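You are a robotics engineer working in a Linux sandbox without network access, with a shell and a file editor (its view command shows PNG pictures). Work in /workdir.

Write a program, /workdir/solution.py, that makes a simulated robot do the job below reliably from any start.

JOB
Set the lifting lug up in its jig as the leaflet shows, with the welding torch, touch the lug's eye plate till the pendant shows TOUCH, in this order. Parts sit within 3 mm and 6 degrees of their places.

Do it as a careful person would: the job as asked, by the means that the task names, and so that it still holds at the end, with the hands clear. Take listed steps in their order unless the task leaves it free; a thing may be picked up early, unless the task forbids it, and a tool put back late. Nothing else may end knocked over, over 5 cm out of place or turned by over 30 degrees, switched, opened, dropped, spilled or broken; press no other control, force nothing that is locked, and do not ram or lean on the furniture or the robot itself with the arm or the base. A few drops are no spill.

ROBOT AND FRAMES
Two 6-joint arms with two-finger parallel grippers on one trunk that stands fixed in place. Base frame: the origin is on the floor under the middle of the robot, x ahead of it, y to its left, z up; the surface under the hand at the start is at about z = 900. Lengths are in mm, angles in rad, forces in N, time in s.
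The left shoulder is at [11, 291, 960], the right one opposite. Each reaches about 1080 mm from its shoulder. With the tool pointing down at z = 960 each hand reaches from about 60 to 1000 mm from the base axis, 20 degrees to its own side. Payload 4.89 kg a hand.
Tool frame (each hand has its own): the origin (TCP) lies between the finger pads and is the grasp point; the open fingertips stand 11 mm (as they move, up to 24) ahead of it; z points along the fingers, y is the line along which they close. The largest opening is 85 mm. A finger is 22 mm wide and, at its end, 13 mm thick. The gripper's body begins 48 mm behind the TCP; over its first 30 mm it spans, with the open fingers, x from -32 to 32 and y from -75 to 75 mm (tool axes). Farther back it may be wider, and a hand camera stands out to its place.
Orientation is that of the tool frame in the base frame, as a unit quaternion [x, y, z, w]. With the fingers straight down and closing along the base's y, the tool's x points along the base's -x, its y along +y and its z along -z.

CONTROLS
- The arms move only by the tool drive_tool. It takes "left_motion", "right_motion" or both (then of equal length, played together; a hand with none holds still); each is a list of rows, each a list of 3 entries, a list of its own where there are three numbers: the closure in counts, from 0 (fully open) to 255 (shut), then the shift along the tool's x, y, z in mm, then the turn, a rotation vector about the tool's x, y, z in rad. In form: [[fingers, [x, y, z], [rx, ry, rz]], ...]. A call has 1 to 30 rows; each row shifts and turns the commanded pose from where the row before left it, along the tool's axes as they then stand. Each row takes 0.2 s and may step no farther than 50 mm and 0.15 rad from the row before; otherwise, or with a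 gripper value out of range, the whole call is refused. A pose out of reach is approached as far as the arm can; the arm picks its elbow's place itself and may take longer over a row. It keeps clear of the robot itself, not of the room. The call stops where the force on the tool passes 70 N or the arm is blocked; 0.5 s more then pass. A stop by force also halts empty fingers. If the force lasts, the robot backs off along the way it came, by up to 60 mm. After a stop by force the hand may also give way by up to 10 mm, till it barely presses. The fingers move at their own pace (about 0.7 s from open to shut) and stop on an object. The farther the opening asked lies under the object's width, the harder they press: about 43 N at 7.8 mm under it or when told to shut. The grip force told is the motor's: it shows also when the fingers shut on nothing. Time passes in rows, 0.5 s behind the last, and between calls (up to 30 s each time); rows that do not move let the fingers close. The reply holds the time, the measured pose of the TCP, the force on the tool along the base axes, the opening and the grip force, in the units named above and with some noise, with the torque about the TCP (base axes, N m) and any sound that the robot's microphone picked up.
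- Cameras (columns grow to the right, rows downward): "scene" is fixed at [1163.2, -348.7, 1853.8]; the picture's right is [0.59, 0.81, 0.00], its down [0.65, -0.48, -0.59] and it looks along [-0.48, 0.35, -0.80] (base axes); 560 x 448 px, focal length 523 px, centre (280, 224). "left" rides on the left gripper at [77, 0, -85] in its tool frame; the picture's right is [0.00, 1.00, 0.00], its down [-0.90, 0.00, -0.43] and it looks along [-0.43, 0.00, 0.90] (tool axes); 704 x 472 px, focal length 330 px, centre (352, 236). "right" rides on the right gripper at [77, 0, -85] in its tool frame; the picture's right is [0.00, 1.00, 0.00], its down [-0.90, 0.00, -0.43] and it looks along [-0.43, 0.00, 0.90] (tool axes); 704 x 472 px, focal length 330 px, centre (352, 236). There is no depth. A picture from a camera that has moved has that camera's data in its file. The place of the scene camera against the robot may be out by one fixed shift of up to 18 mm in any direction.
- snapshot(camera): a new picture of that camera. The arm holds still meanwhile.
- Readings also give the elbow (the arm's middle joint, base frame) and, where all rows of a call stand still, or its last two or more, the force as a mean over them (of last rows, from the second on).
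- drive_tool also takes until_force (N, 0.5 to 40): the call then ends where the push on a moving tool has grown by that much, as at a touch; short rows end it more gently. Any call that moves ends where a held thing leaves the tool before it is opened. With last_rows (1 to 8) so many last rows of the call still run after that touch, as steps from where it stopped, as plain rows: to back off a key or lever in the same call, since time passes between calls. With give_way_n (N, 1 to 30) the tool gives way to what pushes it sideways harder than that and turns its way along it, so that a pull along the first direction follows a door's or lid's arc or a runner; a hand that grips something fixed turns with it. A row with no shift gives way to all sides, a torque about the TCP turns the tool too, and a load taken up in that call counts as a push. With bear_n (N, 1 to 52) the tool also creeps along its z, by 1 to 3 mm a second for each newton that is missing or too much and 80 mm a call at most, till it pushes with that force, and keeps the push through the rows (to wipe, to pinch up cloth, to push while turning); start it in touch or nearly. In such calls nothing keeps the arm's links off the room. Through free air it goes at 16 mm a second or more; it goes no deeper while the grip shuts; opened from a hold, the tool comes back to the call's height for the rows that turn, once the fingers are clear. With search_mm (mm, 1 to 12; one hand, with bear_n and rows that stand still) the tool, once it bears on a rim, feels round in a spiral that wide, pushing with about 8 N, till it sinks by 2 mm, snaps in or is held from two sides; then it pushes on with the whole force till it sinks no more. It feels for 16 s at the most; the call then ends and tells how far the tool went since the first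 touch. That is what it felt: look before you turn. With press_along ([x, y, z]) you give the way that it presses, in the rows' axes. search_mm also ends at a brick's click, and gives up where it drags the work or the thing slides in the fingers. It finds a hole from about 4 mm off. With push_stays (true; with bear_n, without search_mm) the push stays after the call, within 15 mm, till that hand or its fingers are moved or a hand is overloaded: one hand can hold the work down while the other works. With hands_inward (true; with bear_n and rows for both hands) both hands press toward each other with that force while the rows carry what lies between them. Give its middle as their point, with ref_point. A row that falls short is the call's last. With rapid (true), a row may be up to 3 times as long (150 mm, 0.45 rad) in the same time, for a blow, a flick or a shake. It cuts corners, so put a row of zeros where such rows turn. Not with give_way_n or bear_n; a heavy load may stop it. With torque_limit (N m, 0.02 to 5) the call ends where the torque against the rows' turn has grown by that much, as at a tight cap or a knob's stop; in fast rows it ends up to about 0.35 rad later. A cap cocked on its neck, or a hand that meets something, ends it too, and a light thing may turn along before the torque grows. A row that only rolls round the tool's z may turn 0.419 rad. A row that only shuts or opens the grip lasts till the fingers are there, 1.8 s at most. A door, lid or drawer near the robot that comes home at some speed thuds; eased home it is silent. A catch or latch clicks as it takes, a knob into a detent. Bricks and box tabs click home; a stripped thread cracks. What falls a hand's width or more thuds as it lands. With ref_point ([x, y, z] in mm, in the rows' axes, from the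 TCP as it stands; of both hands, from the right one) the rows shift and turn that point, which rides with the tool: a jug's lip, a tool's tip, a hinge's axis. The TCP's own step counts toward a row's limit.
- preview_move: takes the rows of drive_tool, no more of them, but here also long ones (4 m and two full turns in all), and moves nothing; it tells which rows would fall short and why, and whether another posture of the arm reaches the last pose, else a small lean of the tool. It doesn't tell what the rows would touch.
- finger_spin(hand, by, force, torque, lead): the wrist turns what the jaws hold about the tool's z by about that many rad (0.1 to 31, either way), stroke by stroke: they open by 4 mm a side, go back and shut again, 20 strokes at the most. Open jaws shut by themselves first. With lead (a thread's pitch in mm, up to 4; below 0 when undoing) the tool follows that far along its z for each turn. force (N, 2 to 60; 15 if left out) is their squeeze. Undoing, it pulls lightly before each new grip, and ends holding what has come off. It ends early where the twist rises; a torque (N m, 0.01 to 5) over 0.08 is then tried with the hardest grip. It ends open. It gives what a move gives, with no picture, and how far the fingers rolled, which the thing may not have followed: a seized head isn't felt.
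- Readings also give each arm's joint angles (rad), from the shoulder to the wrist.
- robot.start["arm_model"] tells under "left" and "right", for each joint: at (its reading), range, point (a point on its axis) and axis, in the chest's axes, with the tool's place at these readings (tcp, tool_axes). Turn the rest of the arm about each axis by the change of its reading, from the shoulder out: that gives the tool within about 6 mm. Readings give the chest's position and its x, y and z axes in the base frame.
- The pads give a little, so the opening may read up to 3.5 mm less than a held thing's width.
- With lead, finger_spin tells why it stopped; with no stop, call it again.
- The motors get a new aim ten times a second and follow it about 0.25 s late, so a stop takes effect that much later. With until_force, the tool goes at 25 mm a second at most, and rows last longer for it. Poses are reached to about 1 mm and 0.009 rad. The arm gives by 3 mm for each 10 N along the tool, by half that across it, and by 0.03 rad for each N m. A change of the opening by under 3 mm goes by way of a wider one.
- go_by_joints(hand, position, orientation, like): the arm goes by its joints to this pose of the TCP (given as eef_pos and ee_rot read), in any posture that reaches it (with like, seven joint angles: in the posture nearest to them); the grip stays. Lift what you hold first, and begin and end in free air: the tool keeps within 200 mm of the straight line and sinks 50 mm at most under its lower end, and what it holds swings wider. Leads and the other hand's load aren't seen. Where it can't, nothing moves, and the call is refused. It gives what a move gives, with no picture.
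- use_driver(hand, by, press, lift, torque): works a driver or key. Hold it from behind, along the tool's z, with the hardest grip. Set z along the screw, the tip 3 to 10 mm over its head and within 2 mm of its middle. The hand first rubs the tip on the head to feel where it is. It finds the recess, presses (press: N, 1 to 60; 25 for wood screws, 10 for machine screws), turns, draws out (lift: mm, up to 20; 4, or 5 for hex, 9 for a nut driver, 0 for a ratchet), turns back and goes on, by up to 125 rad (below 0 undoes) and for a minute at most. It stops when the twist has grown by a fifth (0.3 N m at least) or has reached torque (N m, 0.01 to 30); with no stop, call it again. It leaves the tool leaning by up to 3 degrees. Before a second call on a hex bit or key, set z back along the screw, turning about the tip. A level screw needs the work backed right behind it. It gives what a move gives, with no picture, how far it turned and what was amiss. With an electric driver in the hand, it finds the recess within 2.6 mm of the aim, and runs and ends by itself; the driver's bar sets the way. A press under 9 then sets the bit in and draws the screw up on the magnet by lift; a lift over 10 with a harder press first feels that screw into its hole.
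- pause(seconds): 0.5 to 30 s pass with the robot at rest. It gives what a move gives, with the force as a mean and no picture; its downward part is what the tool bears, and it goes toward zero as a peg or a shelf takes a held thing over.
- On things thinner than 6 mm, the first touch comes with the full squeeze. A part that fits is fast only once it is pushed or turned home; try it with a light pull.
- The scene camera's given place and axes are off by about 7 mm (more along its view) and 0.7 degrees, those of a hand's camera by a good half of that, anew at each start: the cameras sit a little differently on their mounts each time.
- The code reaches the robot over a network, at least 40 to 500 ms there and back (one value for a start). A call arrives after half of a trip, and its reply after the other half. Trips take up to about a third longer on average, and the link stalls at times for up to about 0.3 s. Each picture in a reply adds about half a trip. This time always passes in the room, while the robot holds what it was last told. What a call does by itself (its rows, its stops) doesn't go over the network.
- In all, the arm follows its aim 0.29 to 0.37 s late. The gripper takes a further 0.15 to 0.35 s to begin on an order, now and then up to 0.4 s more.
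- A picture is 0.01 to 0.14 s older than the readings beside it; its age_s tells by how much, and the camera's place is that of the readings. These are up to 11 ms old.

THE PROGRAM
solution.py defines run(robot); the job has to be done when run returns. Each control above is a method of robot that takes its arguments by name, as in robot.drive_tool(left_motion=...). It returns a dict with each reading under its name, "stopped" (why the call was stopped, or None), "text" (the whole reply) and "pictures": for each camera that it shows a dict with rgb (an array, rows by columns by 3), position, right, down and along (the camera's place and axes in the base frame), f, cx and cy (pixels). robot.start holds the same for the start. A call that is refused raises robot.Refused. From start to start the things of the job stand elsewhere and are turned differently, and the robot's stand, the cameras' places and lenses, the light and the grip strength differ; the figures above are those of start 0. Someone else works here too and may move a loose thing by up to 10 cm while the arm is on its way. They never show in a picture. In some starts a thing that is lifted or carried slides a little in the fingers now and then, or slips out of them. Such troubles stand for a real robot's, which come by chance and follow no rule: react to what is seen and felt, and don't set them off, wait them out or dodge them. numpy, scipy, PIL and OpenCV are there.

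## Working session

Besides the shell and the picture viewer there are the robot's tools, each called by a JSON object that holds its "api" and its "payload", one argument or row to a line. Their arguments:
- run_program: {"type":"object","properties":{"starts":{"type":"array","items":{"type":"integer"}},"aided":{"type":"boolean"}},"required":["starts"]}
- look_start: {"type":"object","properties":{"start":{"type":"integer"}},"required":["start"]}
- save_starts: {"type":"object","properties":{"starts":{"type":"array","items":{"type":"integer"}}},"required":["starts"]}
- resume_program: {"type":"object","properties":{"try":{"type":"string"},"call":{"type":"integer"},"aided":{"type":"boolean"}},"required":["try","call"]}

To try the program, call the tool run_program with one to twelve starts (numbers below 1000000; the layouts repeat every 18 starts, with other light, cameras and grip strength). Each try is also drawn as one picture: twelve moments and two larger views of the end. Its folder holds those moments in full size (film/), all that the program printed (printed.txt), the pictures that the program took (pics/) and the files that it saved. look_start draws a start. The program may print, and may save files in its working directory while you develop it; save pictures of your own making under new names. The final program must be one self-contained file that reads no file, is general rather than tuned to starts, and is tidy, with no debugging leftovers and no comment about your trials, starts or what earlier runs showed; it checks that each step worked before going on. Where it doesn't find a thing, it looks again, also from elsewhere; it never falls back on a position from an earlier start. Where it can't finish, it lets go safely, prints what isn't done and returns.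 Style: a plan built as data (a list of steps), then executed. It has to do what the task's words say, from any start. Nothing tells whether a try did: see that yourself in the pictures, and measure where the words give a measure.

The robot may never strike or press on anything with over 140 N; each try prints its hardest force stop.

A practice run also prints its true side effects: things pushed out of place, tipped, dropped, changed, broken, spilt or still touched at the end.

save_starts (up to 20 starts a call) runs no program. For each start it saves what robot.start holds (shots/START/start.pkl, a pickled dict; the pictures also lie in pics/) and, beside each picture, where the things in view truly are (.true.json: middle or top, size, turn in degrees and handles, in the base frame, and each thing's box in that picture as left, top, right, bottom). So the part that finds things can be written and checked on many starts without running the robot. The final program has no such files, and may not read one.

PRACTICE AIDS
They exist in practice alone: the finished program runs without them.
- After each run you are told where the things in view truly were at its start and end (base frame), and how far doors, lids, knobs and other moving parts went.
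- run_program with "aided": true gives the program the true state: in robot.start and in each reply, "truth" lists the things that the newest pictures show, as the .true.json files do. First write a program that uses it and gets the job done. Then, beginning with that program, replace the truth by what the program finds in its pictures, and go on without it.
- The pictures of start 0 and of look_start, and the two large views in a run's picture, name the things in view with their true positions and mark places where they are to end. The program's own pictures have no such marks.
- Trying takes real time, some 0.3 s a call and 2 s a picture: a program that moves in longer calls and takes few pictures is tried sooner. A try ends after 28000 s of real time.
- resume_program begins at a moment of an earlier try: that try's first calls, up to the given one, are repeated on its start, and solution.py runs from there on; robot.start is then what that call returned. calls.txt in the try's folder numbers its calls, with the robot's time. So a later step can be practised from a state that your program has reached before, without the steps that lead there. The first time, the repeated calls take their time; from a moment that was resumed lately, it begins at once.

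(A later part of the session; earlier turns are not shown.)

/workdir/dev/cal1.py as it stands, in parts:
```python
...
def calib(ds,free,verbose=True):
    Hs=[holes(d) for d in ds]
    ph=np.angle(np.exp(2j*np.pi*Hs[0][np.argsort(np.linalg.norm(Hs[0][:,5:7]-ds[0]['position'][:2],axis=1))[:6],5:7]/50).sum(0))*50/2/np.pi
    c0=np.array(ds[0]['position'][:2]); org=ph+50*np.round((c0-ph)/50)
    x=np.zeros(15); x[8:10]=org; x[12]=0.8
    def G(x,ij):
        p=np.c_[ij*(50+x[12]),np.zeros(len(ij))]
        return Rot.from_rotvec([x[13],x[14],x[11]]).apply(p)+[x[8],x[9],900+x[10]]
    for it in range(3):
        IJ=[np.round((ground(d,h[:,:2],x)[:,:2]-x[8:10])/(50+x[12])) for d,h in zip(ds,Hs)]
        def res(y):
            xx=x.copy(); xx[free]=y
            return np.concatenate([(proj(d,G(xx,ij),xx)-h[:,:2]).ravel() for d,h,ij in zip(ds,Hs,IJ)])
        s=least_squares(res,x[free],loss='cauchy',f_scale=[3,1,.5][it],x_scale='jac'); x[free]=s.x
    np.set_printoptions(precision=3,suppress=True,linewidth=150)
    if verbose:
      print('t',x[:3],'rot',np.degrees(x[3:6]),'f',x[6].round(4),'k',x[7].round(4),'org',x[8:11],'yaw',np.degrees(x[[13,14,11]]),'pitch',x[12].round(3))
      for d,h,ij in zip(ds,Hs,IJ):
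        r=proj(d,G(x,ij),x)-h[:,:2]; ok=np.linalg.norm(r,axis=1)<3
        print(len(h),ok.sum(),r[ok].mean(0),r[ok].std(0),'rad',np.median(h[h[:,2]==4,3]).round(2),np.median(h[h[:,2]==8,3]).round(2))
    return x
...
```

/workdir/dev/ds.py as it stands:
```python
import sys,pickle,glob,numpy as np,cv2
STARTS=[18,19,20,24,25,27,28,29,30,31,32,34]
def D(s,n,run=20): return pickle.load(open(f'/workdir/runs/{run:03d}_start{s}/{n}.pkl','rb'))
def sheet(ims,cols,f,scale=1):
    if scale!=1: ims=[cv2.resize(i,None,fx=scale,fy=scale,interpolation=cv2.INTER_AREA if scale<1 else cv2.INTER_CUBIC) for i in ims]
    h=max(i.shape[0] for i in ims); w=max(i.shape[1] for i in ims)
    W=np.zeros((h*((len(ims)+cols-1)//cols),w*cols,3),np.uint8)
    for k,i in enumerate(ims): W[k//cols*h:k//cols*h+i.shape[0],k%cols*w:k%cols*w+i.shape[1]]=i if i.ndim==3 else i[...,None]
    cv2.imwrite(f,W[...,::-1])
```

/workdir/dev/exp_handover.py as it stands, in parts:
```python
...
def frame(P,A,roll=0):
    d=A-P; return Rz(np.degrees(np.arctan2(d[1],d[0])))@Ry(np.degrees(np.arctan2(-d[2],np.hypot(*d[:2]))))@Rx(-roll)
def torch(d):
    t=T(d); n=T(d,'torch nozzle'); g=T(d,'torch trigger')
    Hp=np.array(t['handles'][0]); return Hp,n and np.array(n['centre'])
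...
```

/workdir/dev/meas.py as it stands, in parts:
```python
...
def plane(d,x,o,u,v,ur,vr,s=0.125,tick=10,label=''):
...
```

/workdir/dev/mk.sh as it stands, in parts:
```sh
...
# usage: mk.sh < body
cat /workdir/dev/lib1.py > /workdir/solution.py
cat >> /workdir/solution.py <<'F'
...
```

```bash
cd /workdir; python3 - <<'E'
import sys,json,glob; sys.path.insert(0,'dev')
for s in range(18):
    seen={}
    for f in glob.glob(f'shots/{s}/pics/*.true.json'):
        for t in json.load(open(f))['things']: seen[t['name']]=t
    print(s,[(n[:6],seen[n]['centre'],seen[n]['yaw'],seen[n]['tilt']) for n in ('slotted pad','lug jig','parts board') if n in seen])
print(list(seen))
E
cat runs/020_start20/printed.txt | head -20
```

```text
0 [('slotte', [390.0, -227.0, 918.0], -76.0, 6), ('lug ji', [435.0, 15.0, 946.0], -90.0, 0), ('parts ', [435.0, -250.0, 915.0], -90.0, 0)]
1 [('slotte', [538.0, -36.0, 917.0], 65.0, 13), ('lug ji', [585.0, 115.0, 946.0], -90.0, 0), ('parts ', [585.0, -150.0, 915.0], -90.0, 0)]
2 [('slotte', [514.0, -153.0, 920.0], 179.0, 14), ('lug ji', [585.0, 15.0, 946.0], -90.0, 0), ('parts ', [585.0, -250.0, 915.0], -90.0, 0)]
3 [('slotte', [456.0, -146.0, 912.0], -179.0, 0), ('lug ji', [535.0, 115.0, 946.0], -90.0, 0), ('parts ', [535.0, -150.0, 915.0], -90.0, 0)]
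4 [('slotte', [439.0, -164.0, 920.0], 48.0, 0), ('lug ji', [485.0, 65.0, 946.0], -90.0, 0), ('parts ', [498.0, -211.0, 915.0], -86.0, 0)]
5 [('slotte', [523.0, -143.0, 920.0], 137.0, 0), ('lug ji', [585.0, 65.0, 946.0], -90.0, 0), ('parts ', [585.0, -200.0, 915.0], -90.0, 0)]
6 [('slotte', [472.0, -17.0, 920.0], 93.0, 0), ('lug ji', [545.0, 154.0, 946.0], 117.0, 0), ('parts ', [535.0, -100.0, 915.0], -90.0, 0)]
7 [('slotte', [410.0, -163.0, 920.0], -43.0, 0), ('lug ji', [467.0, 39.0, 946.0], 165.0, 0), ('parts ', [485.0, -250.0, 915.0], -90.0, 0)]
8 [('slotte', [513.0, -47.0, 920.0], -92.0, 0), ('lug ji', [535.0, 115.0, 946.0], -90.0, 0), ('parts ', [551.0, -118.0, 915.0], -92.0, 0)]
9 [('slotte', [473.0, -64.0, 920.0], -108.0, 0), ('lug ji', [525.0, 140.0, 946.0], 14.0, 0), ('parts ', [535.0, -150.0, 915.0], -90.0, 0)]
10 [('slotte', [390.0, -208.0, 920.0], 100.0, 0), ('lug ji', [408.0, -3.0, 946.0], -41.0, 0), ('parts ', [435.0, -250.0, 915.0], -90.0, 0)]
11 [('slotte', [404.0, -60.0, 918.0], -89.0, 30), ('lug ji', [485.0, 115.0, 946.0], -90.0, 0), ('parts ', [485.0, -150.0, 915.0], -90.0, 0)]
12 [('slotte', [498.0, -111.0, 920.0], -105.0, 8), ('lug ji', [528.0, 105.0, 946.0], 71.0, 0), ('parts ', [535.0, -150.0, 915.0], -90.0, 0)]
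13 [('slotte', [540.0, 99.0, 904.0], 158.0, 0), ('lug ji', [386.0, 113.0, 946.0], -179.0, 0), ('parts ', [435.0, -100.0, 915.0], -90.0, 0)]
14 [('slotte', [550.0, -123.0, 918.0], 41.0, 7), ('lug ji', [552.0, 113.0, 946.0], 132.0, 0), ('parts ', [585.0, -150.0, 915.0], -90.0, 0)]
15 [('slotte', [427.0, -94.0, 920.0], -89.0, 0), ('lug ji', [437.0, 101.0, 946.0], 177.0, 0)]
16 [('slotte', [352.0, -150.0, 918.0], -75.0, 20), ('lug ji', [425.0, 4.0, 946.0], 88.0, 0)]
17 [('slotte', [457.0, -118.0, 918.0], -111.0, 16), ('lug ji', [501.0, 117.0, 946.0], -105.0, 0), ('parts ', [535.0, -150.0, 915.0], -90.0, 0)]
['lug jig', 'slotted pad', 'eye plate', 'gusset', 'locating pin', 'welding torch', 'leaflet', 'parts board', 'arc enable button', 'clear button', 'voltage trim knob', 'short stop pin', 'steel base plate', 'upright steel tab', 'pendant power switch']
```

```bash
cd /workdir; python3 - <<'E'
import sys,json,glob,numpy as np; sys.path.insert(0,'dev')
from ds import *
OFF={0:(0,0),1:(150,100),2:(150,0),3:(100,100),4:(50,50),5:(150,50),6:(100,150),7:(50,0),8:(100,100),9:(100,100),12:(100,100),17:(100,100),10:(0,0),16:(0,0),11:(50,100),13:(0,150),14:(150,100),15:(0,100)}
allv={}
for s in range(18):
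    seen={}
    for f in glob.glob(f'shots/{s}/pics/*.true.json'):
        for t in json.load(open(f))['things']: seen[t['name']]=t
    for r in STARTS:
        if r%18==s:
            for n in 'scene s1 s2 s3 j1 j2 b1 p1 p2 t1 l1'.split():
                for t in D(r,n)['truth']: seen[t['name']]=t
    for n,t in seen.items():
        if n in('slotted pad','lug jig','gusset') or 'button' in n or 'switch' in n: continue
        v=(tuple(np.round(np.array(t['centre'])-np.r_[OFF[s],0]).astype(int).tolist()),t.get('yaw'),tuple(t.get('size',())))
        allv.setdefault(n,{}).setdefault(v,[]).append(s)
for n,v in allv.items():
    print(n)
    for k,ss in v.items(): print('   ',k,ss)
E
```

```text
eye plate
    ((483, -305, 949), -90.0, (52.0, 6.0, 78.0)) [0, 1, 2, 3, 5, 6, 7, 9, 10, 11, 12, 13, 14, 15, 16, 17]
    ((500, -312, 949), -86.0, (52.0, 6.0, 78.0)) [4]
    ((497, -274, 949), -92.0, (52.0, 6.0, 78.0)) [8]
locating pin
    ((411, -314, 930), -90.0, (28.0, 28.0, 100.0)) [0, 7, 10, 12, 15, 17]
    ((411, -315, 930), -90.0, (28.0, 28.0, 100.0)) [1, 2, 3, 5, 6, 9, 11, 13, 14, 16]
    ((429, -326, 930), -86.0, (28.0, 28.0, 100.0)) [4]
    ((425, -282, 930), -92.0, (28.0, 28.0, 100.0)) [8]
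welding torch
    ((804, 88, 917), 118.0, (212.0, 34.0, 301.0)) [0, 1, 2, 3, 4, 5, 6, 7, 8, 9, 10, 11, 12, 13, 14, 15, 16, 17]
leaflet
    ((433, 355, 1033), -89.0, (420.0, 193.0, 265.0)) [0]
    ((432, 355, 1033), -90.0, (420.0, 193.0, 265.0)) [1]
    ((435, 355, 1033), -90.0, (420.0, 193.0, 265.0)) [2, 4, 5, 6, 7, 8, 9, 10, 11, 13, 14, 16, 17]
    ((434, 355, 1033), -90.0, (420.0, 193.0, 265.0)) [12]
upright steel tab
    ((632, 145, 929), -90.0, (240.0, 6.0, 58.0)) [0, 1, 2, 6, 7, 8, 9, 10, 11, 12, 13, 14, 16, 17]
steel base plate
    ((590, 153, 905), -90.0, (205.0, 76.0, 10.0)) [0, 7, 8, 10, 12, 17]
    ((591, 153, 905), -90.0, (205.0, 76.0, 10.0)) [1, 2, 6, 9, 11, 13, 14, 16]
short stop pin
    ((579, 270, 910), -90.0, (25.0, 25.0, 64.0)) [0, 1, 2, 6, 7, 8, 9, 10, 11, 12, 13, 14, 16, 17]
red welding magnet
    ((680, 182, 943), 0.0, (88.0, 15.0, 86.0)) [0, 1, 2, 6, 7, 9, 10, 11, 12, 13, 14, 16]
parts board
    ((435, -250, 915), -90.0, (260.0, 170.0, 31.0)) [0, 1, 2, 3, 5, 6, 7, 9, 10, 11, 12, 13, 14, 16, 17]
    ((448, -261, 915), -86.0, (260.0, 170.0, 31.0)) [4]
    ((451, -218, 915), -92.0, (260.0, 170.0, 31.0)) [8]
voltage trim knob
    ((622, -314, 971), None, ()) [0, 1, 2, 4, 6, 7, 8, 9, 10, 11, 12, 13, 14, 15, 16, 17]
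torch nozzle
    ((737, -53, 917), 118.0, (24.0, 24.0, 55.0)) [0, 7, 10, 12]
    ((737, -54, 917), 118.0, (24.0, 24.0, 55.0)) [1, 2, 6, 9, 11, 13, 14, 16]
control pendant
    ((631, -375, 933), -88.0, (155.0, 142.0, 66.0)) [0, 1, 2, 4, 6, 7, 9, 10, 11, 12, 13, 14, 15, 16]
torch trigger
    ((814, 91, 917), None, ()) [0, 1, 2, 6, 7, 9, 10, 11, 12, 13, 14, 16]
low bench clamp pad
    ((909, -399, 988), None, ()) [13]
```

```bash
cd /workdir; python3 - <<'E'
import sys; sys.path.insert(0,'dev')
from meas import *
import ds
D=ds.D
vs=[D(18,n) for n in 's1 s2 s3 j1 j2 b1 p1 p2 t1 l1'.split()]
x=calib(vs,[0,1,2,3,4,5,8,9,10,11],False); print(x); np.save('dev/x18.npy',x)
ims=[]
for n in('b1','p1','p2'):
  for z in (917.5,921):
    ims.append(plane(D(18,n),x,[435,-250,z],[0,-1,0],[1,0,0],(-120,100),(15,80),s=0.25))
sheet(ims,2,'/tmp/a.png')
E
```

```text
[  1.628  -2.291   1.29    0.004  -0.003  -0.008   0.      0.    477.999 -84.768  -0.447  -0.      0.8     0.      0.   ]
```

View /tmp/a.png

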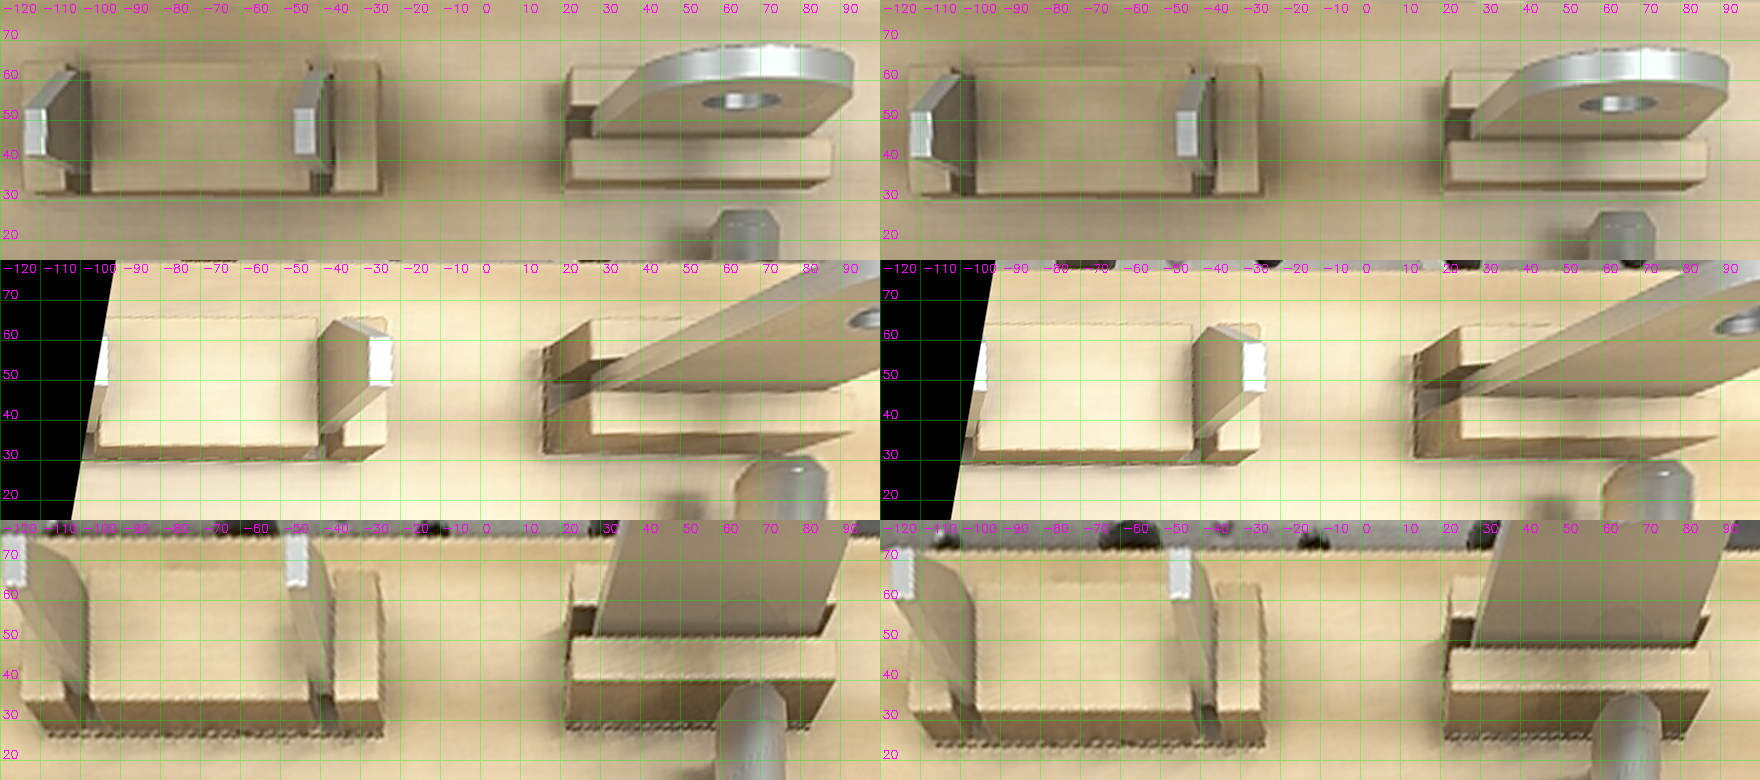

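```bash
cd /workdir
cat > dev/p1_geo.py <<'E'
"""Sets a lifting lug up in its jig and touches its eye plate with the welding torch.

Things are found by fitting edge models to the hand cameras' pictures; the cameras are
calibrated on the holes of the bench. Lengths are in mm, angles in degrees, forces in N.
A pose is a 4 x 4 matrix in the base frame.
"""
import itertools
from collections import namedtuple
from functools import lru_cache

import cv2
import numpy as np
from numpy.linalg import inv, norm
from scipy.optimize import least_squares
from scipy.spatial import ConvexHull
from scipy.spatial.transform import Rotation


class Failed(Exception):
    """A step did not work out."""


# ---------------------------------------------------------------- geometry

def pose(x=0.0, y=0.0, z=0.0, yaw=0.0, pitch=0.0, roll=0.0):
    T = np.eye(4)
    T[:3, :3] = Rotation.from_euler("ZYX", [yaw, pitch, roll], degrees=True).as_matrix()
    T[:3, 3] = x, y, z
    return T


def twist(v):
    """The pose of a shift and a rotation vector (rad)."""
    T = np.eye(4)
    T[:3, :3] = Rotation.from_rotvec(v[3:]).as_matrix()
    T[:3, 3] = v[:3]
    return T


def untwist(T):
    return np.r_[T[:3, 3], Rotation.from_matrix(T[:3, :3]).as_rotvec()]


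def put(T, points):
    return np.asarray(points, float) @ T[:3, :3].T + T[:3, 3]


def placed(T, point):
    """T's attitude at another point."""
    T = T.copy()
    T[:3, 3] = point
    return T


def shifted(T, by):
    return placed(T, T[:3, 3] + by)


def between(A, B, share):
    return A @ twist(untwist(inv(A) @ B) * share)


def apart(A, B):
    """Distance and angle between two poses."""
    v = untwist(inv(A) @ B)
    return norm(v[:3]), np.degrees(norm(v[3:]))


def heading(v):
    return np.degrees(np.arctan2(v[1], v[0]))


def unit(v):
    return v / (norm(v, axis=-1, keepdims=True) + 1e-12)


def box(xs, ys, zs):
    return np.array(list(itertools.product(xs, ys, zs)), float)


def circle(r, x=0.0, y=0.0, n=20, start=0, end=360):
    a = np.radians(np.linspace(start, end, n, endpoint=end - start < 360))
    return np.c_[x + r * np.cos(a), y + r * np.sin(a)]


def rectangle(length, width, x=0.0, y=0.0):
    return np.array([[1, 1], [-1, 1], [-1, -1], [1, -1]]) * [length / 2, width / 2] + [x, y]


def prism(outline, axis, *levels):
    """A flat outline set at each of these levels along an axis."""
    return np.vstack([np.insert(np.array(outline, float), axis, v, axis=1) for v in levels])


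def rod(a, b, ra, rb=None):
    """A cylinder or cone from a to b."""
    a, b = np.array(a, float), np.array(b, float)
    across = np.linalg.svd((b - a)[None])[2][1:]
    ring = circle(1.0, n=24) @ across
    return np.vstack([a + ra * ring, b + (rb or ra) * ring])


class Shape:
    """Convex solids with openings, kept as face planes and as points along the edges.

    An opening is an outline, the axis that it goes through and its two levels on that axis.
    Hidden solids count as obstacles, but their edges are not looked for.
    """

    def __init__(self, solids, openings=(), hidden=(), step=3.0):
        self.hulls, self.corners, edges = [], [], []
        for k, points in enumerate([*solids, *hidden]):
            hull = ConvexHull(points)
            self.hulls.append(np.unique(hull.equations.round(6), axis=0))
            self.corners.append(points[hull.vertices])
            normals = hull.equations[:, :3]
            for i, (face, neighbours) in enumerate(zip(hull.simplices, hull.neighbors)):
                for corner, j in enumerate(neighbours):
                    if j > i and normals[i] @ normals[j] < 0.9999:
                        a, b = points[np.delete(face, corner)]
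                        edges.append((a, b, normals[i], normals[j], k < len(solids)))
        for outline, axis, levels in openings:
            for side, level in zip((-1, 1), levels):
                rim, out = prism(outline, axis, level), side * np.eye(3)[axis]
                edges += [(a, b, out, 0 * out, True) for a, b in zip(rim, np.roll(rim, 1, 0))]
        rows = []
        for a, b, n1, n2, shown in edges:
            length = norm(b - a)
            n = int(np.ceil(length / step))
            rows += [np.r_[a + (b - a) * (i + 0.5) / n, (b - a) / length, n1, n2, shown * length / n]
                     for i in range(n)]
        self.points, self.along, self.n1, self.n2, length = np.split(np.array(rows), [3, 6, 9, 12], 1)
        self.length = length[:, 0]
        self.sharp = (self.n1 * self.n2).sum(1) < 0.8
        self.skin = np.vstack([self.points, *self.corners])
        self.middle = (self.skin.min(0) + self.skin.max(0)) / 2
        self.radius = norm(self.skin - self.middle, axis=1).max()

    def distance(self, points):
        """How far each point is outside the shape (at least)."""
        return np.min([(points @ h[:, :3].T + h[:, 3]).max(1) for h in self.hulls], axis=0)

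    def hides(self, points, eye):
        """Which of the points the shape hides from the eye."""
        rays = unit(eye - points)
        reach = norm(eye - points, axis=1)
        hit = np.zeros(len(points), bool)
        for h in self.hulls:
            rate = rays @ h[:, :3].T + 1e-9
            t = -(points @ h[:, :3].T + h[:, 3]) / rate
            enter = np.where(rate < 0, t, 0.0).max(1).clip(0)
            leave = np.where(rate > 0, t, np.inf).min(1)
            hit |= np.minimum(leave, reach) - enter > 0.3
        return hit


def clearance(bodies, obstacles, enough=30.0):
    """The smallest gap between two lists of (shape, pose)."""
    gap = enough
    for (a, A), (b, B) in itertools.product(bodies, obstacles):
        if norm(put(A, a.middle) - put(B, b.middle)) - a.radius - b.radius < gap:
            for p, q, T in ((a, b, inv(B) @ A), (b, a, inv(A) @ B)):
                points = put(T, p.skin)
                near = ((points > q.skin.min(0) - gap) & (points < q.skin.max(0) + gap)).all(1)
                if near.any():
                    gap = min(gap, q.distance(points[near]).min())
    return gap


# ---------------------------------------------------------------- the things

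BENCH = 900.0
HOLE_PITCH = 50.8
UP = np.array([0.0, 0.0, 1.0])

JIG = Shape([box((-80, 80), (-65, 65), (2, 16)), box((-18, 18), (36, 56), (16, 92))]
            + [np.vstack([rod((x, -10, 16), (x, -10, 28), 5), rod((x, -10, 28), (x, -10, 31), 3.5)])
               for x in (-38, 38)], [(circle(8.3, 0, 72), 1, (36, 56))])
PAD = Shape([box((-50, 50), (-28, 28), (-4, 4))],
            [(o, 2, (-4, 4)) for o in (circle(5.2, -38), circle(5.2, 38), rectangle(24.4, 6.6),
                                       rectangle(5.4, 12.4, 0, -15), rectangle(5.4, 12.4, 0, 15))])
EYE = Shape([prism([(-26, 0), (26, 0), *circle(22, 0, 48, 13, 0, 180)], 1, -3, 3),
             box((-12, 12), (-3, 3), (-7.6, 0))], [(circle(8.3, 0, 48), 1, (-3, 3))], step=2)
GUSSET = Shape([prism([(-11.5, 0), (11.5, 0), (11.5, 12), (-1.5, 30), (-11.5, 30)], 1, -2.5, 2.5),
                box((-6, 6), (-2.5, 2.5), (-7.6, 0))], step=1.5)
PIN = Shape([rod((-22, 0, 0), (0, 0, 0), 14),
             np.vstack([rod((0, 0, 0), (73, 0, 0), 8), rod((73, 0, 0), (78, 0, 0), 5)])])
BOARD = Shape([box((-130, 130), (-85, 85), (0, 8))]
              + [box((x - 4, x + 4), (-78, -8), (8, 16)) for x in (-88, -38)]
              + [box((23, 87), ys, (8, 25)) for ys in ((35, 44.5), (51.5, 61))]
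              + [box(xs, (32, 64), (8, 22)) for xs in ((-111, -101), (-95, -41), (-35, -25))],
              hidden=[box((49, 81), (y - 4, y + 4), (8, 29)) for y in (-34, 2)], step=4)
PENDANT = Shape([box((-77, 77), (-71, 71), (0, 60))], [(rectangle(60, 18), 2, (0, 62))],
                hidden=[box((-77, 77), (-71, 71), (0, 59)), rod((54, 32, 60), (54, 32, 88), 17)], step=4)
LEAFLET = Shape([prism([(-96, 0), (-93, 0), (97, 263), (94, 265)], 0, -210, 210)], step=6)
ANGLE = Shape([box((-94, 110), (-79, -3), (0, 10)), box((-120, 120), (-3, 3), (0, 58))], step=5)


def finger_reach(width):
    """How far the fingertips stand ahead of the TCP at this opening."""
    return np.sqrt(57.15 ** 2 - (width / 2 - 5) ** 2) - 32.1


@lru_cache(None)
def gripper(width):
    tip, y = finger_reach(width), width / 2
    side = [prism([(y, tip), (y + 7, tip), (y + 13, tip - 7), (y + 13, tip - 38), (y, tip - 38)], 0, -11, 11),
            prism([(y + 6, tip - 38), (y + 30, tip - 38), (75, -36), (75, -95), (y + 6, tip - 58)], 0, -14, 14),
            prism([(y - 1, tip - 47), (y + 12, tip - 41), (y + 14, tip - 52), (20, -70), (5, -65)], 0, -20, 20),
            box((-17, 17), (55, 75), (-95, -36))]
    body = [np.vstack([box((-19, 19), (-38, 38), (-48,)), box((-39, 39), (-44, 44), (-100, -150))]),
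            box((-57, -32), (-19, 19), (-130, -85))]
    return Shape(side + [s * [1, -1, 1] for s in side] + body, step=5)


CAMERA_BODY = Shape([box((36, 98), (-24, 24), (-115, -83))], step=5)
E
cat > dev/p2_vision.py <<'E'


# ---------------------------------------------------------------- seeing

class View:
    """A picture with its camera; mount is the camera's correction, shared by its pictures."""

    def __init__(self, picture, mount, hiders):
        self.rgb = np.ascontiguousarray(picture["rgb"], np.uint8)
        self.f = picture["f"]
        self.centre = np.array([picture["cx"], picture["cy"]]) - 0.5
        self.size = np.array(self.rgb.shape[1::-1])
        self.given = np.eye(4)
        axes = np.array([picture[k] for k in ("right", "down", "along")], float).T
        self.given[:3] = np.c_[Rotation.from_matrix(axes).as_matrix(), picture["position"]]
        self.mount, self.hiders = mount, hiders
        self.soft = cv2.GaussianBlur(np.log(self.rgb.astype(np.float32) + 30), (0, 0), 0.7)

    def camera(self):
        return self.given @ twist(self.mount)

    def project(self, points):
        q = put(inv(self.camera()), points)
        return q[..., :2] / np.maximum(q[..., 2:], 1.0) * self.f + self.centre

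    def ray(self, pixels):
        flat = (np.asarray(pixels, float) - self.centre) / self.f
        return np.insert(flat, 2, 1.0, axis=-1) @ self.camera()[:3, :3].T

    def on_level(self, pixels, z):
        eye, rays = self.camera()[:3, 3], self.ray(pixels)
        return eye + rays * (z - eye[2]) / np.minimum(rays[..., 2:], -1e-3)

    def inside(self, pixels, margin=3):
        return ((pixels > margin) & (pixels < self.size - 1 - margin)).all(-1)

    def sees(self, points, others=()):
        eye, seen = self.camera()[:3, 3], self.inside(self.project(points))
        for shape, T in [*self.hiders, *others]:
            if seen.any():
                seen[seen] = ~shape.hides(put(inv(T), points[seen]), put(inv(T), eye))
        return seen

    def edges(self, shape, T, others=()):
        """The shape's visible edge points, their pixels, normals and lengths in the picture."""
        to_eye = put(inv(T), self.camera()[:3, 3]) - shape.points
        front1, front2 = (shape.n1 * to_eye).sum(1) > 0, (shape.n2 * to_eye).sum(1) > 0
        shown = ((front1 != front2) | (shape.sharp & front1)) & (shape.length > 0)
        shown[shown] = self.sees(put(T, shape.points[shown]), [(shape, T), *others])
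        points = shape.points[shown]
        pixels = self.project(put(T, points))
        along = self.project(put(T, points + shape.along[shown])) - pixels
        return points, pixels, unit(along[:, ::-1] * [-1, 1]), norm(along, axis=1) * shape.length[shown]

    def grain(self, blur):
        """The direction of the picture's edges, as a field of doubled angles."""
        gx, gy = (cv2.Sobel(self.soft, -1, *d, scale=1 / 8) for d in ((1, 0), (0, 1)))
        xx, yy, xy = (gx * gx).mean(2), (gy * gy).mean(2), (gx * gy).mean(2)
        field = np.dstack([xx - yy, 2 * xy]) / (xx + yy + 0.025 ** 2)[..., None]
        return cv2.GaussianBlur(field, (0, 0), blur)

    def coloured(self, colour):
        (low, high), vivid = colour
        hue, saturation, value = cv2.split(cv2.cvtColor(cv2.blur(self.rgb, (3, 3)), cv2.COLOR_RGB2HSV))
        return (((2.0 * hue - low) % 360 < high - low) & (saturation > 255 * vivid) & (value > 45)).astype(np.uint8)


def sample(image, pixels):
    flat = pixels.reshape(-1, 2).astype(np.float32)
    rows = np.resize(flat, (len(flat) // 1024 + 1, 1024, 2))
    values = cv2.remap(image, rows, None, cv2.INTER_LINEAR, borderMode=cv2.BORDER_REPLICATE)
    return values.reshape(-1, *image.shape[2:])[:len(flat)].reshape(*pixels.shape[:-1], *image.shape[2:])


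def nearest_edges(view, pixels, normals, reach):
    """How far along each normal the likeliest edge lies (pixels), and how clear it is (0 to 1)."""
    t = np.arange(-reach - 1, reach + 1.1, 0.5)
    line = pixels[:, None] + t[:, None] * normals[:, None]
    aside = normals[:, None, ::-1] * [-0.7, 0.7]
    profile = (sample(view.soft, line + aside) + sample(view.soft, line - aside)) / 2
    slope = norm(profile[:, 2:] - profile[:, :-2], axis=2) / np.sqrt(3)
    before, here, after, t = slope[:, :-2], slope[:, 1:-1], slope[:, 2:], t[2:-2]
    clear = here ** 2 / (here ** 2 + 0.025 ** 2) * ((here >= before) & (here > after))
    best = np.arange(len(pixels)), (clear * here ** 0.3 * np.exp(-0.5 * (t / reach) ** 2)).argmax(1)
    fine = (after - before)[best] / np.maximum((2 * here - before - after)[best], 1e-6) / 4
    return t[best[1]] + fine.clip(-0.3, 0.3), clear[best]


def fit(shape, T, views, slack, others=(), reaches=(6, 4, 3, 2, 2, 1.5)):
    """Moves the shape onto the pictures' edges; slack is how far it may be off along and about
    its axes. Gives the pose and the share of its edges that were found."""
    start, score = T, 0.0
    slack = np.r_[slack[:3], np.radians(slack[3:])] + 1e-5
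    nudges = np.diag([0.1] * 3 + [1e-3] * 3)
    for reach in reaches:
        rows = []
        for view in views:
            points, pixels, normals, length = view.edges(shape, T, others)
            if len(points):
                moved = [((view.project(put(T @ twist(n), points)) - pixels) * normals).sum(1) / n.sum()
                         for n in nudges]
                rows.append(np.column_stack([*moved, *nearest_edges(view, pixels, normals, reach), length]))
        if not rows:
            return T, 0.0
        rows = np.vstack(rows)
        J, (off, clear, length) = rows[:, :6], rows[:, 6:].T
        step, gone = np.zeros(6), untwist(inv(start) @ T)
        for scale in np.linspace(reach, reach / 3, 5):
            w = clear * length / 8 / (1 + ((off - J @ step) / scale) ** 2) ** 2
            step = np.linalg.solve((J.T * w) @ J + np.diag(slack ** -2), J.T @ (w * off) - gone / slack ** 2)
        T = T @ twist(step)
        score = (clear * np.exp(-0.5 * (off - J @ step) ** 2)) @ length / (length.sum() + 20)
    return T, score


def search(shape, view, places, attitudes, step, keep=4):
    """The poses, of all these places and attitudes, that lie best on the picture's edges."""
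    places = places[view.inside(view.project(places), -40)]
    if not len(places):
        return []
    eye = view.camera()[:3, 3]
    field = view.grain(0.4 * step * view.f / norm(places.mean(0) - eye))
    cells, found = np.unique(places[:, :2] // 150, axis=0, return_inverse=True)[1].ravel(), []
    for cell, attitude in itertools.product(range(cells.max() + 1), attitudes):
        group = places[cells == cell]
        T = shifted(attitude, group.mean(0))
        points, _, normals, length = view.edges(shape, T)
        if len(points) < 12:
            continue
        pick = np.searchsorted(length.cumsum(), (np.arange(90) + 0.5) / 90 * length.sum())
        nx, ny = normals[pick].T
        pixels = view.project(put(attitude, points[pick]) + group[:, None])
        match = (sample(field, pixels) * np.c_[nx * nx - ny * ny, 2 * nx * ny]).sum(2) * view.inside(pixels)
        scores = match.mean(1) * np.sqrt(length.sum())
        found.append((scores.max(), shifted(attitude, group[scores.argmax()])))
    best = []
    for _, T in sorted(found, key=lambda f: -f[0]):
        if len(best) < keep and all(np.hypot(*apart(T, other)) > 15 for other in best):
            best.append(T)
    return best


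def patches(view, colour, z, least):
    """Where the largest patches of this colour lie, if they are at height z."""
    _, _, stats, middles = cv2.connectedComponentsWithStats(view.coloured(colour))
    points = view.on_level(middles[1:], z)
    areas = stats[1:, 4] * (norm(points - view.camera()[:3, 3], axis=1) / view.f) ** 2
    return [points[i] for i in np.argsort(-areas) if areas[i] > least and norm(points[i, :2]) < 1300][:4]


def around(point, radius, step):
    offsets = box(*[np.arange(-radius, radius + 1e-6, step)] * 2, (0,))
    return point + offsets[norm(offsets, axis=1) <= radius + step / 2]


def bench_holes(view):
    """The pixels of the middles of the round holes in the bench."""
    grey = view.soft.mean(2)
    corner = view.on_level(view.centre, BENCH) - [330, 330, 0]
    ground = corner + 1.5 * np.dstack([*np.mgrid[:440, :440], np.zeros((440, 440))])
    flat = sample(grey, view.project(ground))
    spokes, t = prism(circle(1.0, n=24), 2, 0.0), np.linspace(-3, 3, 25)
    solve = np.linalg.pinv(np.c_[spokes[:, :2], np.ones(24)])
    r, holes = 1.5 * np.hypot(*np.mgrid[-9:10, -9:10]), []
    for radius in (4.1, 8.5):
        disc, ring = (np.float32(m / m.sum()) for m in (r < radius - 0.5, abs(r - radius - 3.5) < 1.5))
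        rim = cv2.filter2D(flat, -1, ring)
        spread = np.sqrt(abs(cv2.filter2D(flat * flat, -1, ring) - rim * rim))
        dark = rim - cv2.filter2D(flat, -1, disc) - 3 * spread
        middles = ground[(dark == cv2.dilate(dark, np.ones((11, 11)))) & (dark > 0.12)]
        if not len(middles):
            continue
        for _ in range(3):
            pixels = view.project(middles[:, None, None] + spokes[:, None] * (radius + t)[:, None])
            rise = np.gradient(sample(grey, pixels), axis=2)
            w = (rise - 0.6 * rise.max(2, keepdims=True)).clip(0) + 1e-9
            edge = (w * t).sum(2) / w.sum(2)
            change = edge @ solve.T
            middles[:, :2] += change[:, :2]
        ragged = (edge - change[:, :2] @ spokes[:, :2].T).std(1)
        good = (ragged < 0.3) & (abs(change[:, 2]) < 1.2) & view.inside(pixels).all((1, 2))
        holes += list(view.project(middles[good]))
    return np.reshape(holes, (-1, 2))


def calibrate(sightings, grid=None):
    """Corrects a camera's mount so that the holes in its pictures fall on one square grid.
    Gives the grid's pose, which is also fitted unless it is given."""
    sightings = [(view, holes) for view, holes in sightings if len(holes) > 3]
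    if not sightings:
        raise Failed("the holes of the bench were not seen")
    mount, known = sightings[0][0].mount, grid is not None
    if not known:
        view, holes = max(sightings, key=lambda s: len(s[1]))
        points = view.on_level(holes, BENCH)
        phase = lambda yaw: np.exp(2j * np.pi * put(pose(yaw=-yaw), points)[:, :2] / HOLE_PITCH).mean(0)
        yaw = max(np.arange(-45, 45, 0.5), key=lambda a: abs(phase(a)).sum())
        grid = pose(yaw=yaw) @ pose(*np.angle(phase(yaw)) * HOLE_PITCH / 2 / np.pi, BENCH)
        grid = grid @ pose(*np.round(put(inv(grid), points.mean(0)) / HOLE_PITCH) * HOLE_PITCH)
    prior = np.array([8, 8, 8, 0.02, 0.02, 0.02] + ([1e-3] * 3 + [1e-6] if known else [30, 30, 1, 0.1]))
    x = np.r_[mount, 0, 0, 0, 0]
    moved = lambda v: grid @ twist(np.r_[v[6:9], 0, 0, v[9]])

    def misses(v):
        mount[:] = v[:6]
        return np.concatenate([(view.project(put(moved(v), n)) - holes).ravel()
                               for (view, holes), n in zip(sightings, nodes)] + [0.2 * v / prior])

    for scale in (3.0, 1.0, 0.4):
        nodes = [np.round(put(inv(moved(x)), view.on_level(holes, BENCH)) / HOLE_PITCH) * HOLE_PITCH
                 for view, holes in sightings]
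        x = least_squares(misses, x, loss="cauchy", f_scale=scale, x_scale=prior).x
    if np.median(abs(misses(x))) > 0.8:
        raise Failed("the camera could not be calibrated on the bench")
    return moved(x)
E
cat > dev/vt.py <<'E'
import sys,time,pickle,glob; sys.path.insert(0,'/workdir/dev')
exec(open('/workdir/dev/p1_geo.py').read()+open('/workdir/dev/p2_vision.py').read())
from ds import D,STARTS,sheet
np.set_printoptions(precision=2,suppress=True,linewidth=170)
NAMES='s1 s2 s3 j1 j2 b1 p1 p2 t1 l1'.split()
def mkview(d,mount):
    T=np.eye(4); T[:3,3],T[:3,:3]=d['pose']
    v=View(d,mount,[(gripper(round(d['w'])),T)]); v.truth=d.get('truth'); v.tool=T; return v
def load(s):
    m=np.zeros(6); V={n:mkview(D(s,n),m) for n in NAMES}
    try: m[:]=np.load(f'/tmp/m{s}.npy')
    except: calibrate([(v,bench_holes(v)) for v in V.values()]); np.save(f'/tmp/m{s}.npy',m)
    tr={}
    for v in V.values():
        for t in v.truth: tr[t['name']]=t
    return V,tr
def draw(v,items,k=2,crop=None,others=(),col=(0,255,0)):
    im=cv2.resize(v.rgb,None,fx=k,fy=k,interpolation=cv2.INTER_CUBIC); allp=[]
    for sh,T in items:
        _,px,_,_=v.edges(sh,T,others); allp+=list(px)
        for p in px: cv2.circle(im,tuple(np.round(((p+.5)*k-.5)*16).astype(int)),10,col,-1,cv2.LINE_AA,4)
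    if crop:
        c=(np.mean(allp,0) if allp else v.centre)*k; x0,y0=np.clip(c-np.array(crop)/2,0,np.array(im.shape[1::-1])-crop).astype(int); im=im[y0:y0+crop[1],x0:x0+crop[0]]
    return im
E
python3 - <<'E'
exec(open('dev/vt.py').read())
for s in STARTS:
    m=np.zeros(6); V={n:mkview(D(s,n),m) for n in NAMES}; t=time.time()
    S=[(v,bench_holes(v)) for v in V.values()]; t1=time.time()
    g=calibrate(S); a=m.copy(); np.save(f'/tmp/m{s}.npy',m)
    r=np.concatenate([norm(v.project(put(g,np.round(put(inv(g),v.on_level(h,900))/50.8)*50.8))-h,axis=1) for v,h in S if len(h)])
    m[:]=0; g2=calibrate(S[:5])
    print(s,[len(h) for v,h in S],a[:3],np.degrees(a[3:]),'z',g[2,3].round(2),'yaw',heading(g[:3,0]).round(2),'res',np.median(r).round(2),(r>2).sum(),'d5',m[:3]-a[:3],round(t1-t,1),round(time.time()-t1,1))
E
```

```text
18 [60, 48, 15, 6, 8, 21, 4, 9, 9, 12] [ 1.41 -1.75  1.06] [ 0.3  -0.11 -0.44] z 899.62 yaw 0.0 res 0.2 17 d5 [ 0.09 -0.08  0.15] 1.4 0.5
19 [36, 36, 7, 5, 5, 14, 3, 6, 9, 12] [ 0.55  3.14 12.02] [-0.13  0.32 -0.18] z 900.32 yaw 0.0 res 0.27 11 d5 [-0.02 -0.39  0.51] 1.5 0.3
20 [43, 44, 8, 8, 6, 22, 2, 7, 12, 15] [-1.64 -0.84  0.13] [-0.19  0.16 -0.35] z 900.58 yaw -0.01 res 0.2 13 d5 [-0.06  0.13 -0.45] 1.2 0.3
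24 [45, 36, 15, 5, 3, 21, 2, 6, 11, 9] [-2.31 -2.08  0.81] [0.06 0.45 0.31] z 899.48 yaw -0.0 res 0.18 10 d5 [-0.01  0.14  0.13] 1.1 0.3
25 [49, 45, 11, 7, 7, 24, 1, 9, 9, 17] [ 0.85  4.33 -5.83] [-0.29  0.12  0.16] z 900.19 yaw -0.01 res 0.2 15 d5 [-0.03 -0.28  0.24] 1.1 0.3
27 [48, 45, 12, 7, 5, 22, 3, 7, 8, 11] [ 0.59  0.33 -1.34] [ 0.19  0.08 -0.04] z 899.91 yaw -0.02 res 0.23 10 d5 [ 0.23 -0.56  0.26] 1.1 0.3
28 [52, 42, 17, 5, 7, 23, 2, 5, 11, 16] [2.88 0.65 0.6 ] [-0.15 -0.3  -0.49] z 900.15 yaw -0.02 res 0.18 19 d5 [ 0.04  0.45 -0.38] 1.0 0.3
29 [56, 34, 12, 7, 4, 17, 1, 7, 8, 9] [-2.75 -1.07  4.04] [ 0.14 -0.01  0.16] z 900.69 yaw -0.0 res 0.22 7 d5 [-0.1   0.36 -0.48] 1.1 0.4
30 [46, 41, 10, 5, 4, 18, 3, 6, 7, 12] [ 0.89  0.82 -2.63] [ 0.17 -0.28  0.27] z 900.21 yaw 0.02 res 0.23 12 d5 [ 0.13 -0.03 -0.36] 1.1 0.3
31 [73, 54, 24, 6, 4, 26, 3, 12, 10, 18] [-1.95 -1.24 -9.92] [-0.36 -0.17 -0.09] z 900.31 yaw -0.0 res 0.26 28 d5 [ 0.36 -0.72  0.02] 1.0 0.4
32 [39, 39, 10, 5, 9, 28, 4, 7, 14, 18] [ 0.2  -0.17 -5.48] [-0.04  0.12  0.21] z 899.9 yaw -0.0 res 0.3 15 d5 [ 0.16 -1.19  0.62] 1.0 0.4
34 [24, 33, 7, 8, 8, 24, 4, 7, 10, 16] [-2.17 -0.17 -6.6 ] [0.15 0.3  0.01] z 899.78 yaw -0.01 res 0.26 15 d5 [-0.01 -0.21  0.1 ] 1.0 0.4
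```

```bash
cd /workdir; python3 - <<'E'
exec(open('dev/vt.py').read())
for s in STARTS:
    m=np.zeros(6); V={n:mkview(D(s,n),m) for n in NAMES}
    S=[(v,bench_holes(v)) for v in V.values()]; g=calibrate(S); S=[(v,h) for v,h in S if len(h)]
    N=[np.round(put(inv(g),v.on_level(h,900))/50.8)*50.8 for v,h in S]
    def res(x):
        m[:]=x[:6]; out=[]
        for (v,h),n in zip(S,N):
            q=(v.project(put(g@twist(x[6:12]),n*(1+x[14])))-v.centre)/v.f
            out.append(q*(1+x[13]*(q**2).sum(1,keepdims=True))*v.f*(1+x[12])+v.centre-h)
        return np.concatenate(out).ravel()
    x0=np.r_[m,np.zeros(9)]; r0=np.median(abs(res(x0)))
    x=least_squares(res,x0,loss='cauchy',f_scale=.3,x_scale='jac').x
    print(s,x[:3],'z',(g[2,3]+x[8]).round(2),'tilt',np.degrees(x[9:11]),'f%',(100*x[12]).round(2),'k%',(100*x[13]).round(2),'pitch%',(x[14]*100).round(2),r0.round(3),np.median(abs(res(x))).round(3), 'given',put(inv(V['s1'].tool),V['s1'].given[:3,3]))
E
```

```text
18 [ 1.21 -1.41  1.18] z 899.64 tilt [0.08 0.08] f% -0.04 k% 0.06 pitch% -0.03 0.129 0.093 given [ 76.78   0.07 -84.74]
19 [ 0.73  3.23 12.4 ] z 900.44 tilt [-0.    0.04] f% -0.05 k% -0.05 pitch% -0.05 0.143 0.157 given [ 77.25  -0.3  -84.9 ]
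20 [-1.74 -0.71  0.34] z 900.59 tilt [-0.    0.04] f% -0.15 k% 0.14 pitch% -0.02 0.125 0.103 given [ 77.29  -0.3  -84.71]
24 [-2.36 -1.97  1.04] z 899.51 tilt [-0.02  0.05] f% -0.07 k% -0.01 pitch% 0.0 0.107 0.097 given [ 76.85   0.27 -85.03]
25 [ 0.78  4.36 -5.6 ] z 900.08 tilt [0.02 0.04] f% -0.07 k% 0.06 pitch% 0.01 0.118 0.106 given [ 76.36  -0.6  -85.14]
27 [ 0.66  0.38 -1.48] z 899.97 tilt [0.02 0.02] f% 0.0 k% 0.1 pitch% -0.04 0.124 0.109 given [ 76.94  -0.51 -85.  ]
28 [2.81 0.74 0.76] z 900.25 tilt [0.01 0.02] f% -0.06 k% -0.01 pitch% -0.01 0.104 0.104 given [ 76.9   -0.39 -84.81]
29 [-2.92 -0.89  4.1 ] z 900.86 tilt [0.04 0.03] f% -0.1 k% 0.05 pitch% -0.0 0.137 0.116 given [ 77.07   0.1  -84.67]
30 [ 0.98  0.89 -2.42] z 900.41 tilt [-0.06  0.05] f% -0.1 k% 0.06 pitch% -0.02 0.137 0.12 given [ 77.2   -0.29 -84.7 ]
31 [-1.65 -1.63 -8.5 ] z 899.61 tilt [-0.06  0.02] f% -0.28 k% -0.04 pitch% 0.09 0.153 0.128 given [ 76.88  -0.38 -84.71]
32 [ 0.11  0.02 -5.74] z 899.97 tilt [0.05 0.08] f% 0.06 k% 0.11 pitch% -0.04 0.163 0.156 given [ 76.37  -0.22 -85.11]
34 [-2.22 -0.09 -6.68] z 899.53 tilt [-0.05  0.04] f% -0.02 k% 0.12 pitch% -0.02 0.149 0.138 given [ 76.56   0.3  -85.1 ]
```

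```bash
cd /workdir; cat > /tmp/t.py <<'E'
exec(open('dev/vt.py').read())
YEL=((42,66),.5); WOOD=((24,48),.27); LCD=((62,100),.5)
def yaws(n,span=360): return [pose(yaw=a) for a in np.arange(0,span,n)]
ims=[]
for s in STARTS:
    V,tr=load(s); v=V['s1']; t=time.time(); out=[]; items=[]
    for name,sh,col,z,least,rad,slack,close in (('lug jig',JIG,YEL,975,300,75,(5,5,1,.2,.2,5),'j1 j2'),('parts board',BOARD,WOOD,908,5000,50,(5,5,1,.2,.2,5),'b1 p2')):
        P=patches(v,col,z,least)
        pl=np.vstack([around(np.r_[p[:2],900],rad,5) for p in P])
        c=search(sh,v,pl,yaws(5),5)
        r=sorted([fit(sh,T,[v],slack) for T in c],key=lambda a:-a[1])
        T,sc=fit(sh,r[0][0],[V[n] for n in close.split()],slack); items.append((sh,T))
        e=T[:2,3]-tr[name]['centre'][:2]
        out.append(f"{len(P)} {np.array([a[1] for a in r])} e{e} z{T[2,3]:.1f} yaw{(heading(T[:3,0])-tr[name]['yaw']+180)%360-180:.2f} sc{sc:.2f} d{r[0][0][:3,3]-T[:3,3]}")
    print(s,' | '.join(out),round(time.time()-t,1))
    if s in(19,34): ims+=[draw(V['j1'],items[:1],crop=(600,600)),draw(V['j2'],items[:1],crop=(600,600)),draw(V['b1'],items[1:],crop=(600,600))]
sheet(ims,3,'/tmp/a.png')
E
python3 /tmp/t.py
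```

```text
18 1 [0.87 0.53 0.46 0.37] e[0.24 1.1 ] z898.6 yaw-0.00 sc0.86 d[ 0.21 -0.13  0.85] | 1 [0.65 0.36 0.31 0.27] e[0.43 0.91] z899.3 yaw0.12 sc0.65 d[-0.09 -0.05 -0.17] 4.1
19 1 [0.86 0.56 0.46 0.43] e[-0.15 -1.11] z899.1 yaw-0.01 sc0.78 d[0.17 0.16 0.44] | 2 [0.63 0.34 0.34 0.31] e[-0.44 -1.29] z900.1 yaw0.02 sc0.52 d[ 0.22  0.24 -0.48] 6.9
20 2 [0.86 0.57 0.45 0.45] e[-0.17  0.61] z899.7 yaw-0.03 sc0.86 d[-0.09 -0.4   0.25] | 1 [0.67 0.32 0.32 0.31] e[-0.12  0.27] z900.1 yaw0.06 sc0.60 d[-0.06  0.01 -0.52] 6.4
24 1 [0.84 0.81 0.59 0.46] e[-0.09  0.07] z898.5 yaw0.23 sc0.89 d[ 0.19 -0.36  1.13] | 2 [0.69 0.48 0.4  0.39] e[-0.07 -0.53] z898.8 yaw0.05 sc0.61 d[-0.22  0.24  0.55] 4.9
25 2 [0.86 0.59 0.4  0.34] e[0.72 0.46] z899.3 yaw0.11 sc0.87 d[0.3  0.26 0.34] | 1 [0.67 0.31 0.28 0.23] e[ 0.35 -0.13] z899.7 yaw0.04 sc0.64 d[-0.41  0.04 -0.07] 6.0
27 1 [0.88 0.61 0.5  0.44] e[ 0.23 -1.17] z899.0 yaw-0.12 sc0.81 d[0.12 0.07 0.84] | 2 [0.69 0.37 0.36 0.34] e[ 0.81 -1.06] z899.7 yaw0.07 sc0.58 d[-0.42  0.16 -0.3 ] 4.4
28 1 [0.8  0.48 0.43 0.37] e[-0.48 -0.58] z898.9 yaw0.42 sc0.84 d[ 0.27 -0.36  0.45] | 4 [0.63 0.41 0.4  0.33] e[ 0.14 -0.37] z899.8 yaw0.09 sc0.60 d[-0.59 -0.18 -0.54] 9.5
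29 1 [0.89 0.56 0.49 0.37] e[-0.13  0.46] z899.7 yaw-0.01 sc0.86 d[-0.07  0.52 -0.08] | 4 [0.68 0.4  0.4  0.38] e[0.17 0.17] z900.1 yaw0.02 sc0.60 d[-0.38  0.35 -0.66] 9.6
30 1 [0.88 0.58 0.37 0.35] e[-1.12 -0.24] z899.4 yaw-0.12 sc0.86 d[0.15 0.04 0.49] | 4 [0.5  0.41 0.38 0.35] e[282.08 439.97] z899.9 yaw-178.88 sc0.46 d[-0.18  2.27  0.11] 7.9
31 1 [0.87 0.56 0.51 0.4 ] e[ 0.19 -0.87] z899.1 yaw0.31 sc0.83 d[ 0.13 -0.1   0.49] | 1 [0.69 0.38 0.34 0.32] e[-0.32 -1.42] z899.5 yaw-0.05 sc0.67 d[ 0.06  0.3  -0.29] 3.4
32 1 [0.81 0.58 0.38 0.36] e[-0.39  0.34] z898.8 yaw0.36 sc0.85 d[0.53 0.2  0.72] | 1 [0.36 0.31 0.29 0.28] e[-0.21 29.02] z899.6 yaw-0.05 sc0.35 d[0.09 0.73 0.2 ] 3.6
34 1 [0.82 0.57 0.4  0.4 ] e[0.47 0.34] z898.2 yaw0.02 sc0.79 d[ 0.4  -0.6   1.41] | 1 [0.54 0.3  0.24 0.19] e[ 0.61 -0.29] z899.5 yaw0.10 sc0.52 d[-0.42  0.09 -0.11] 3.8
```

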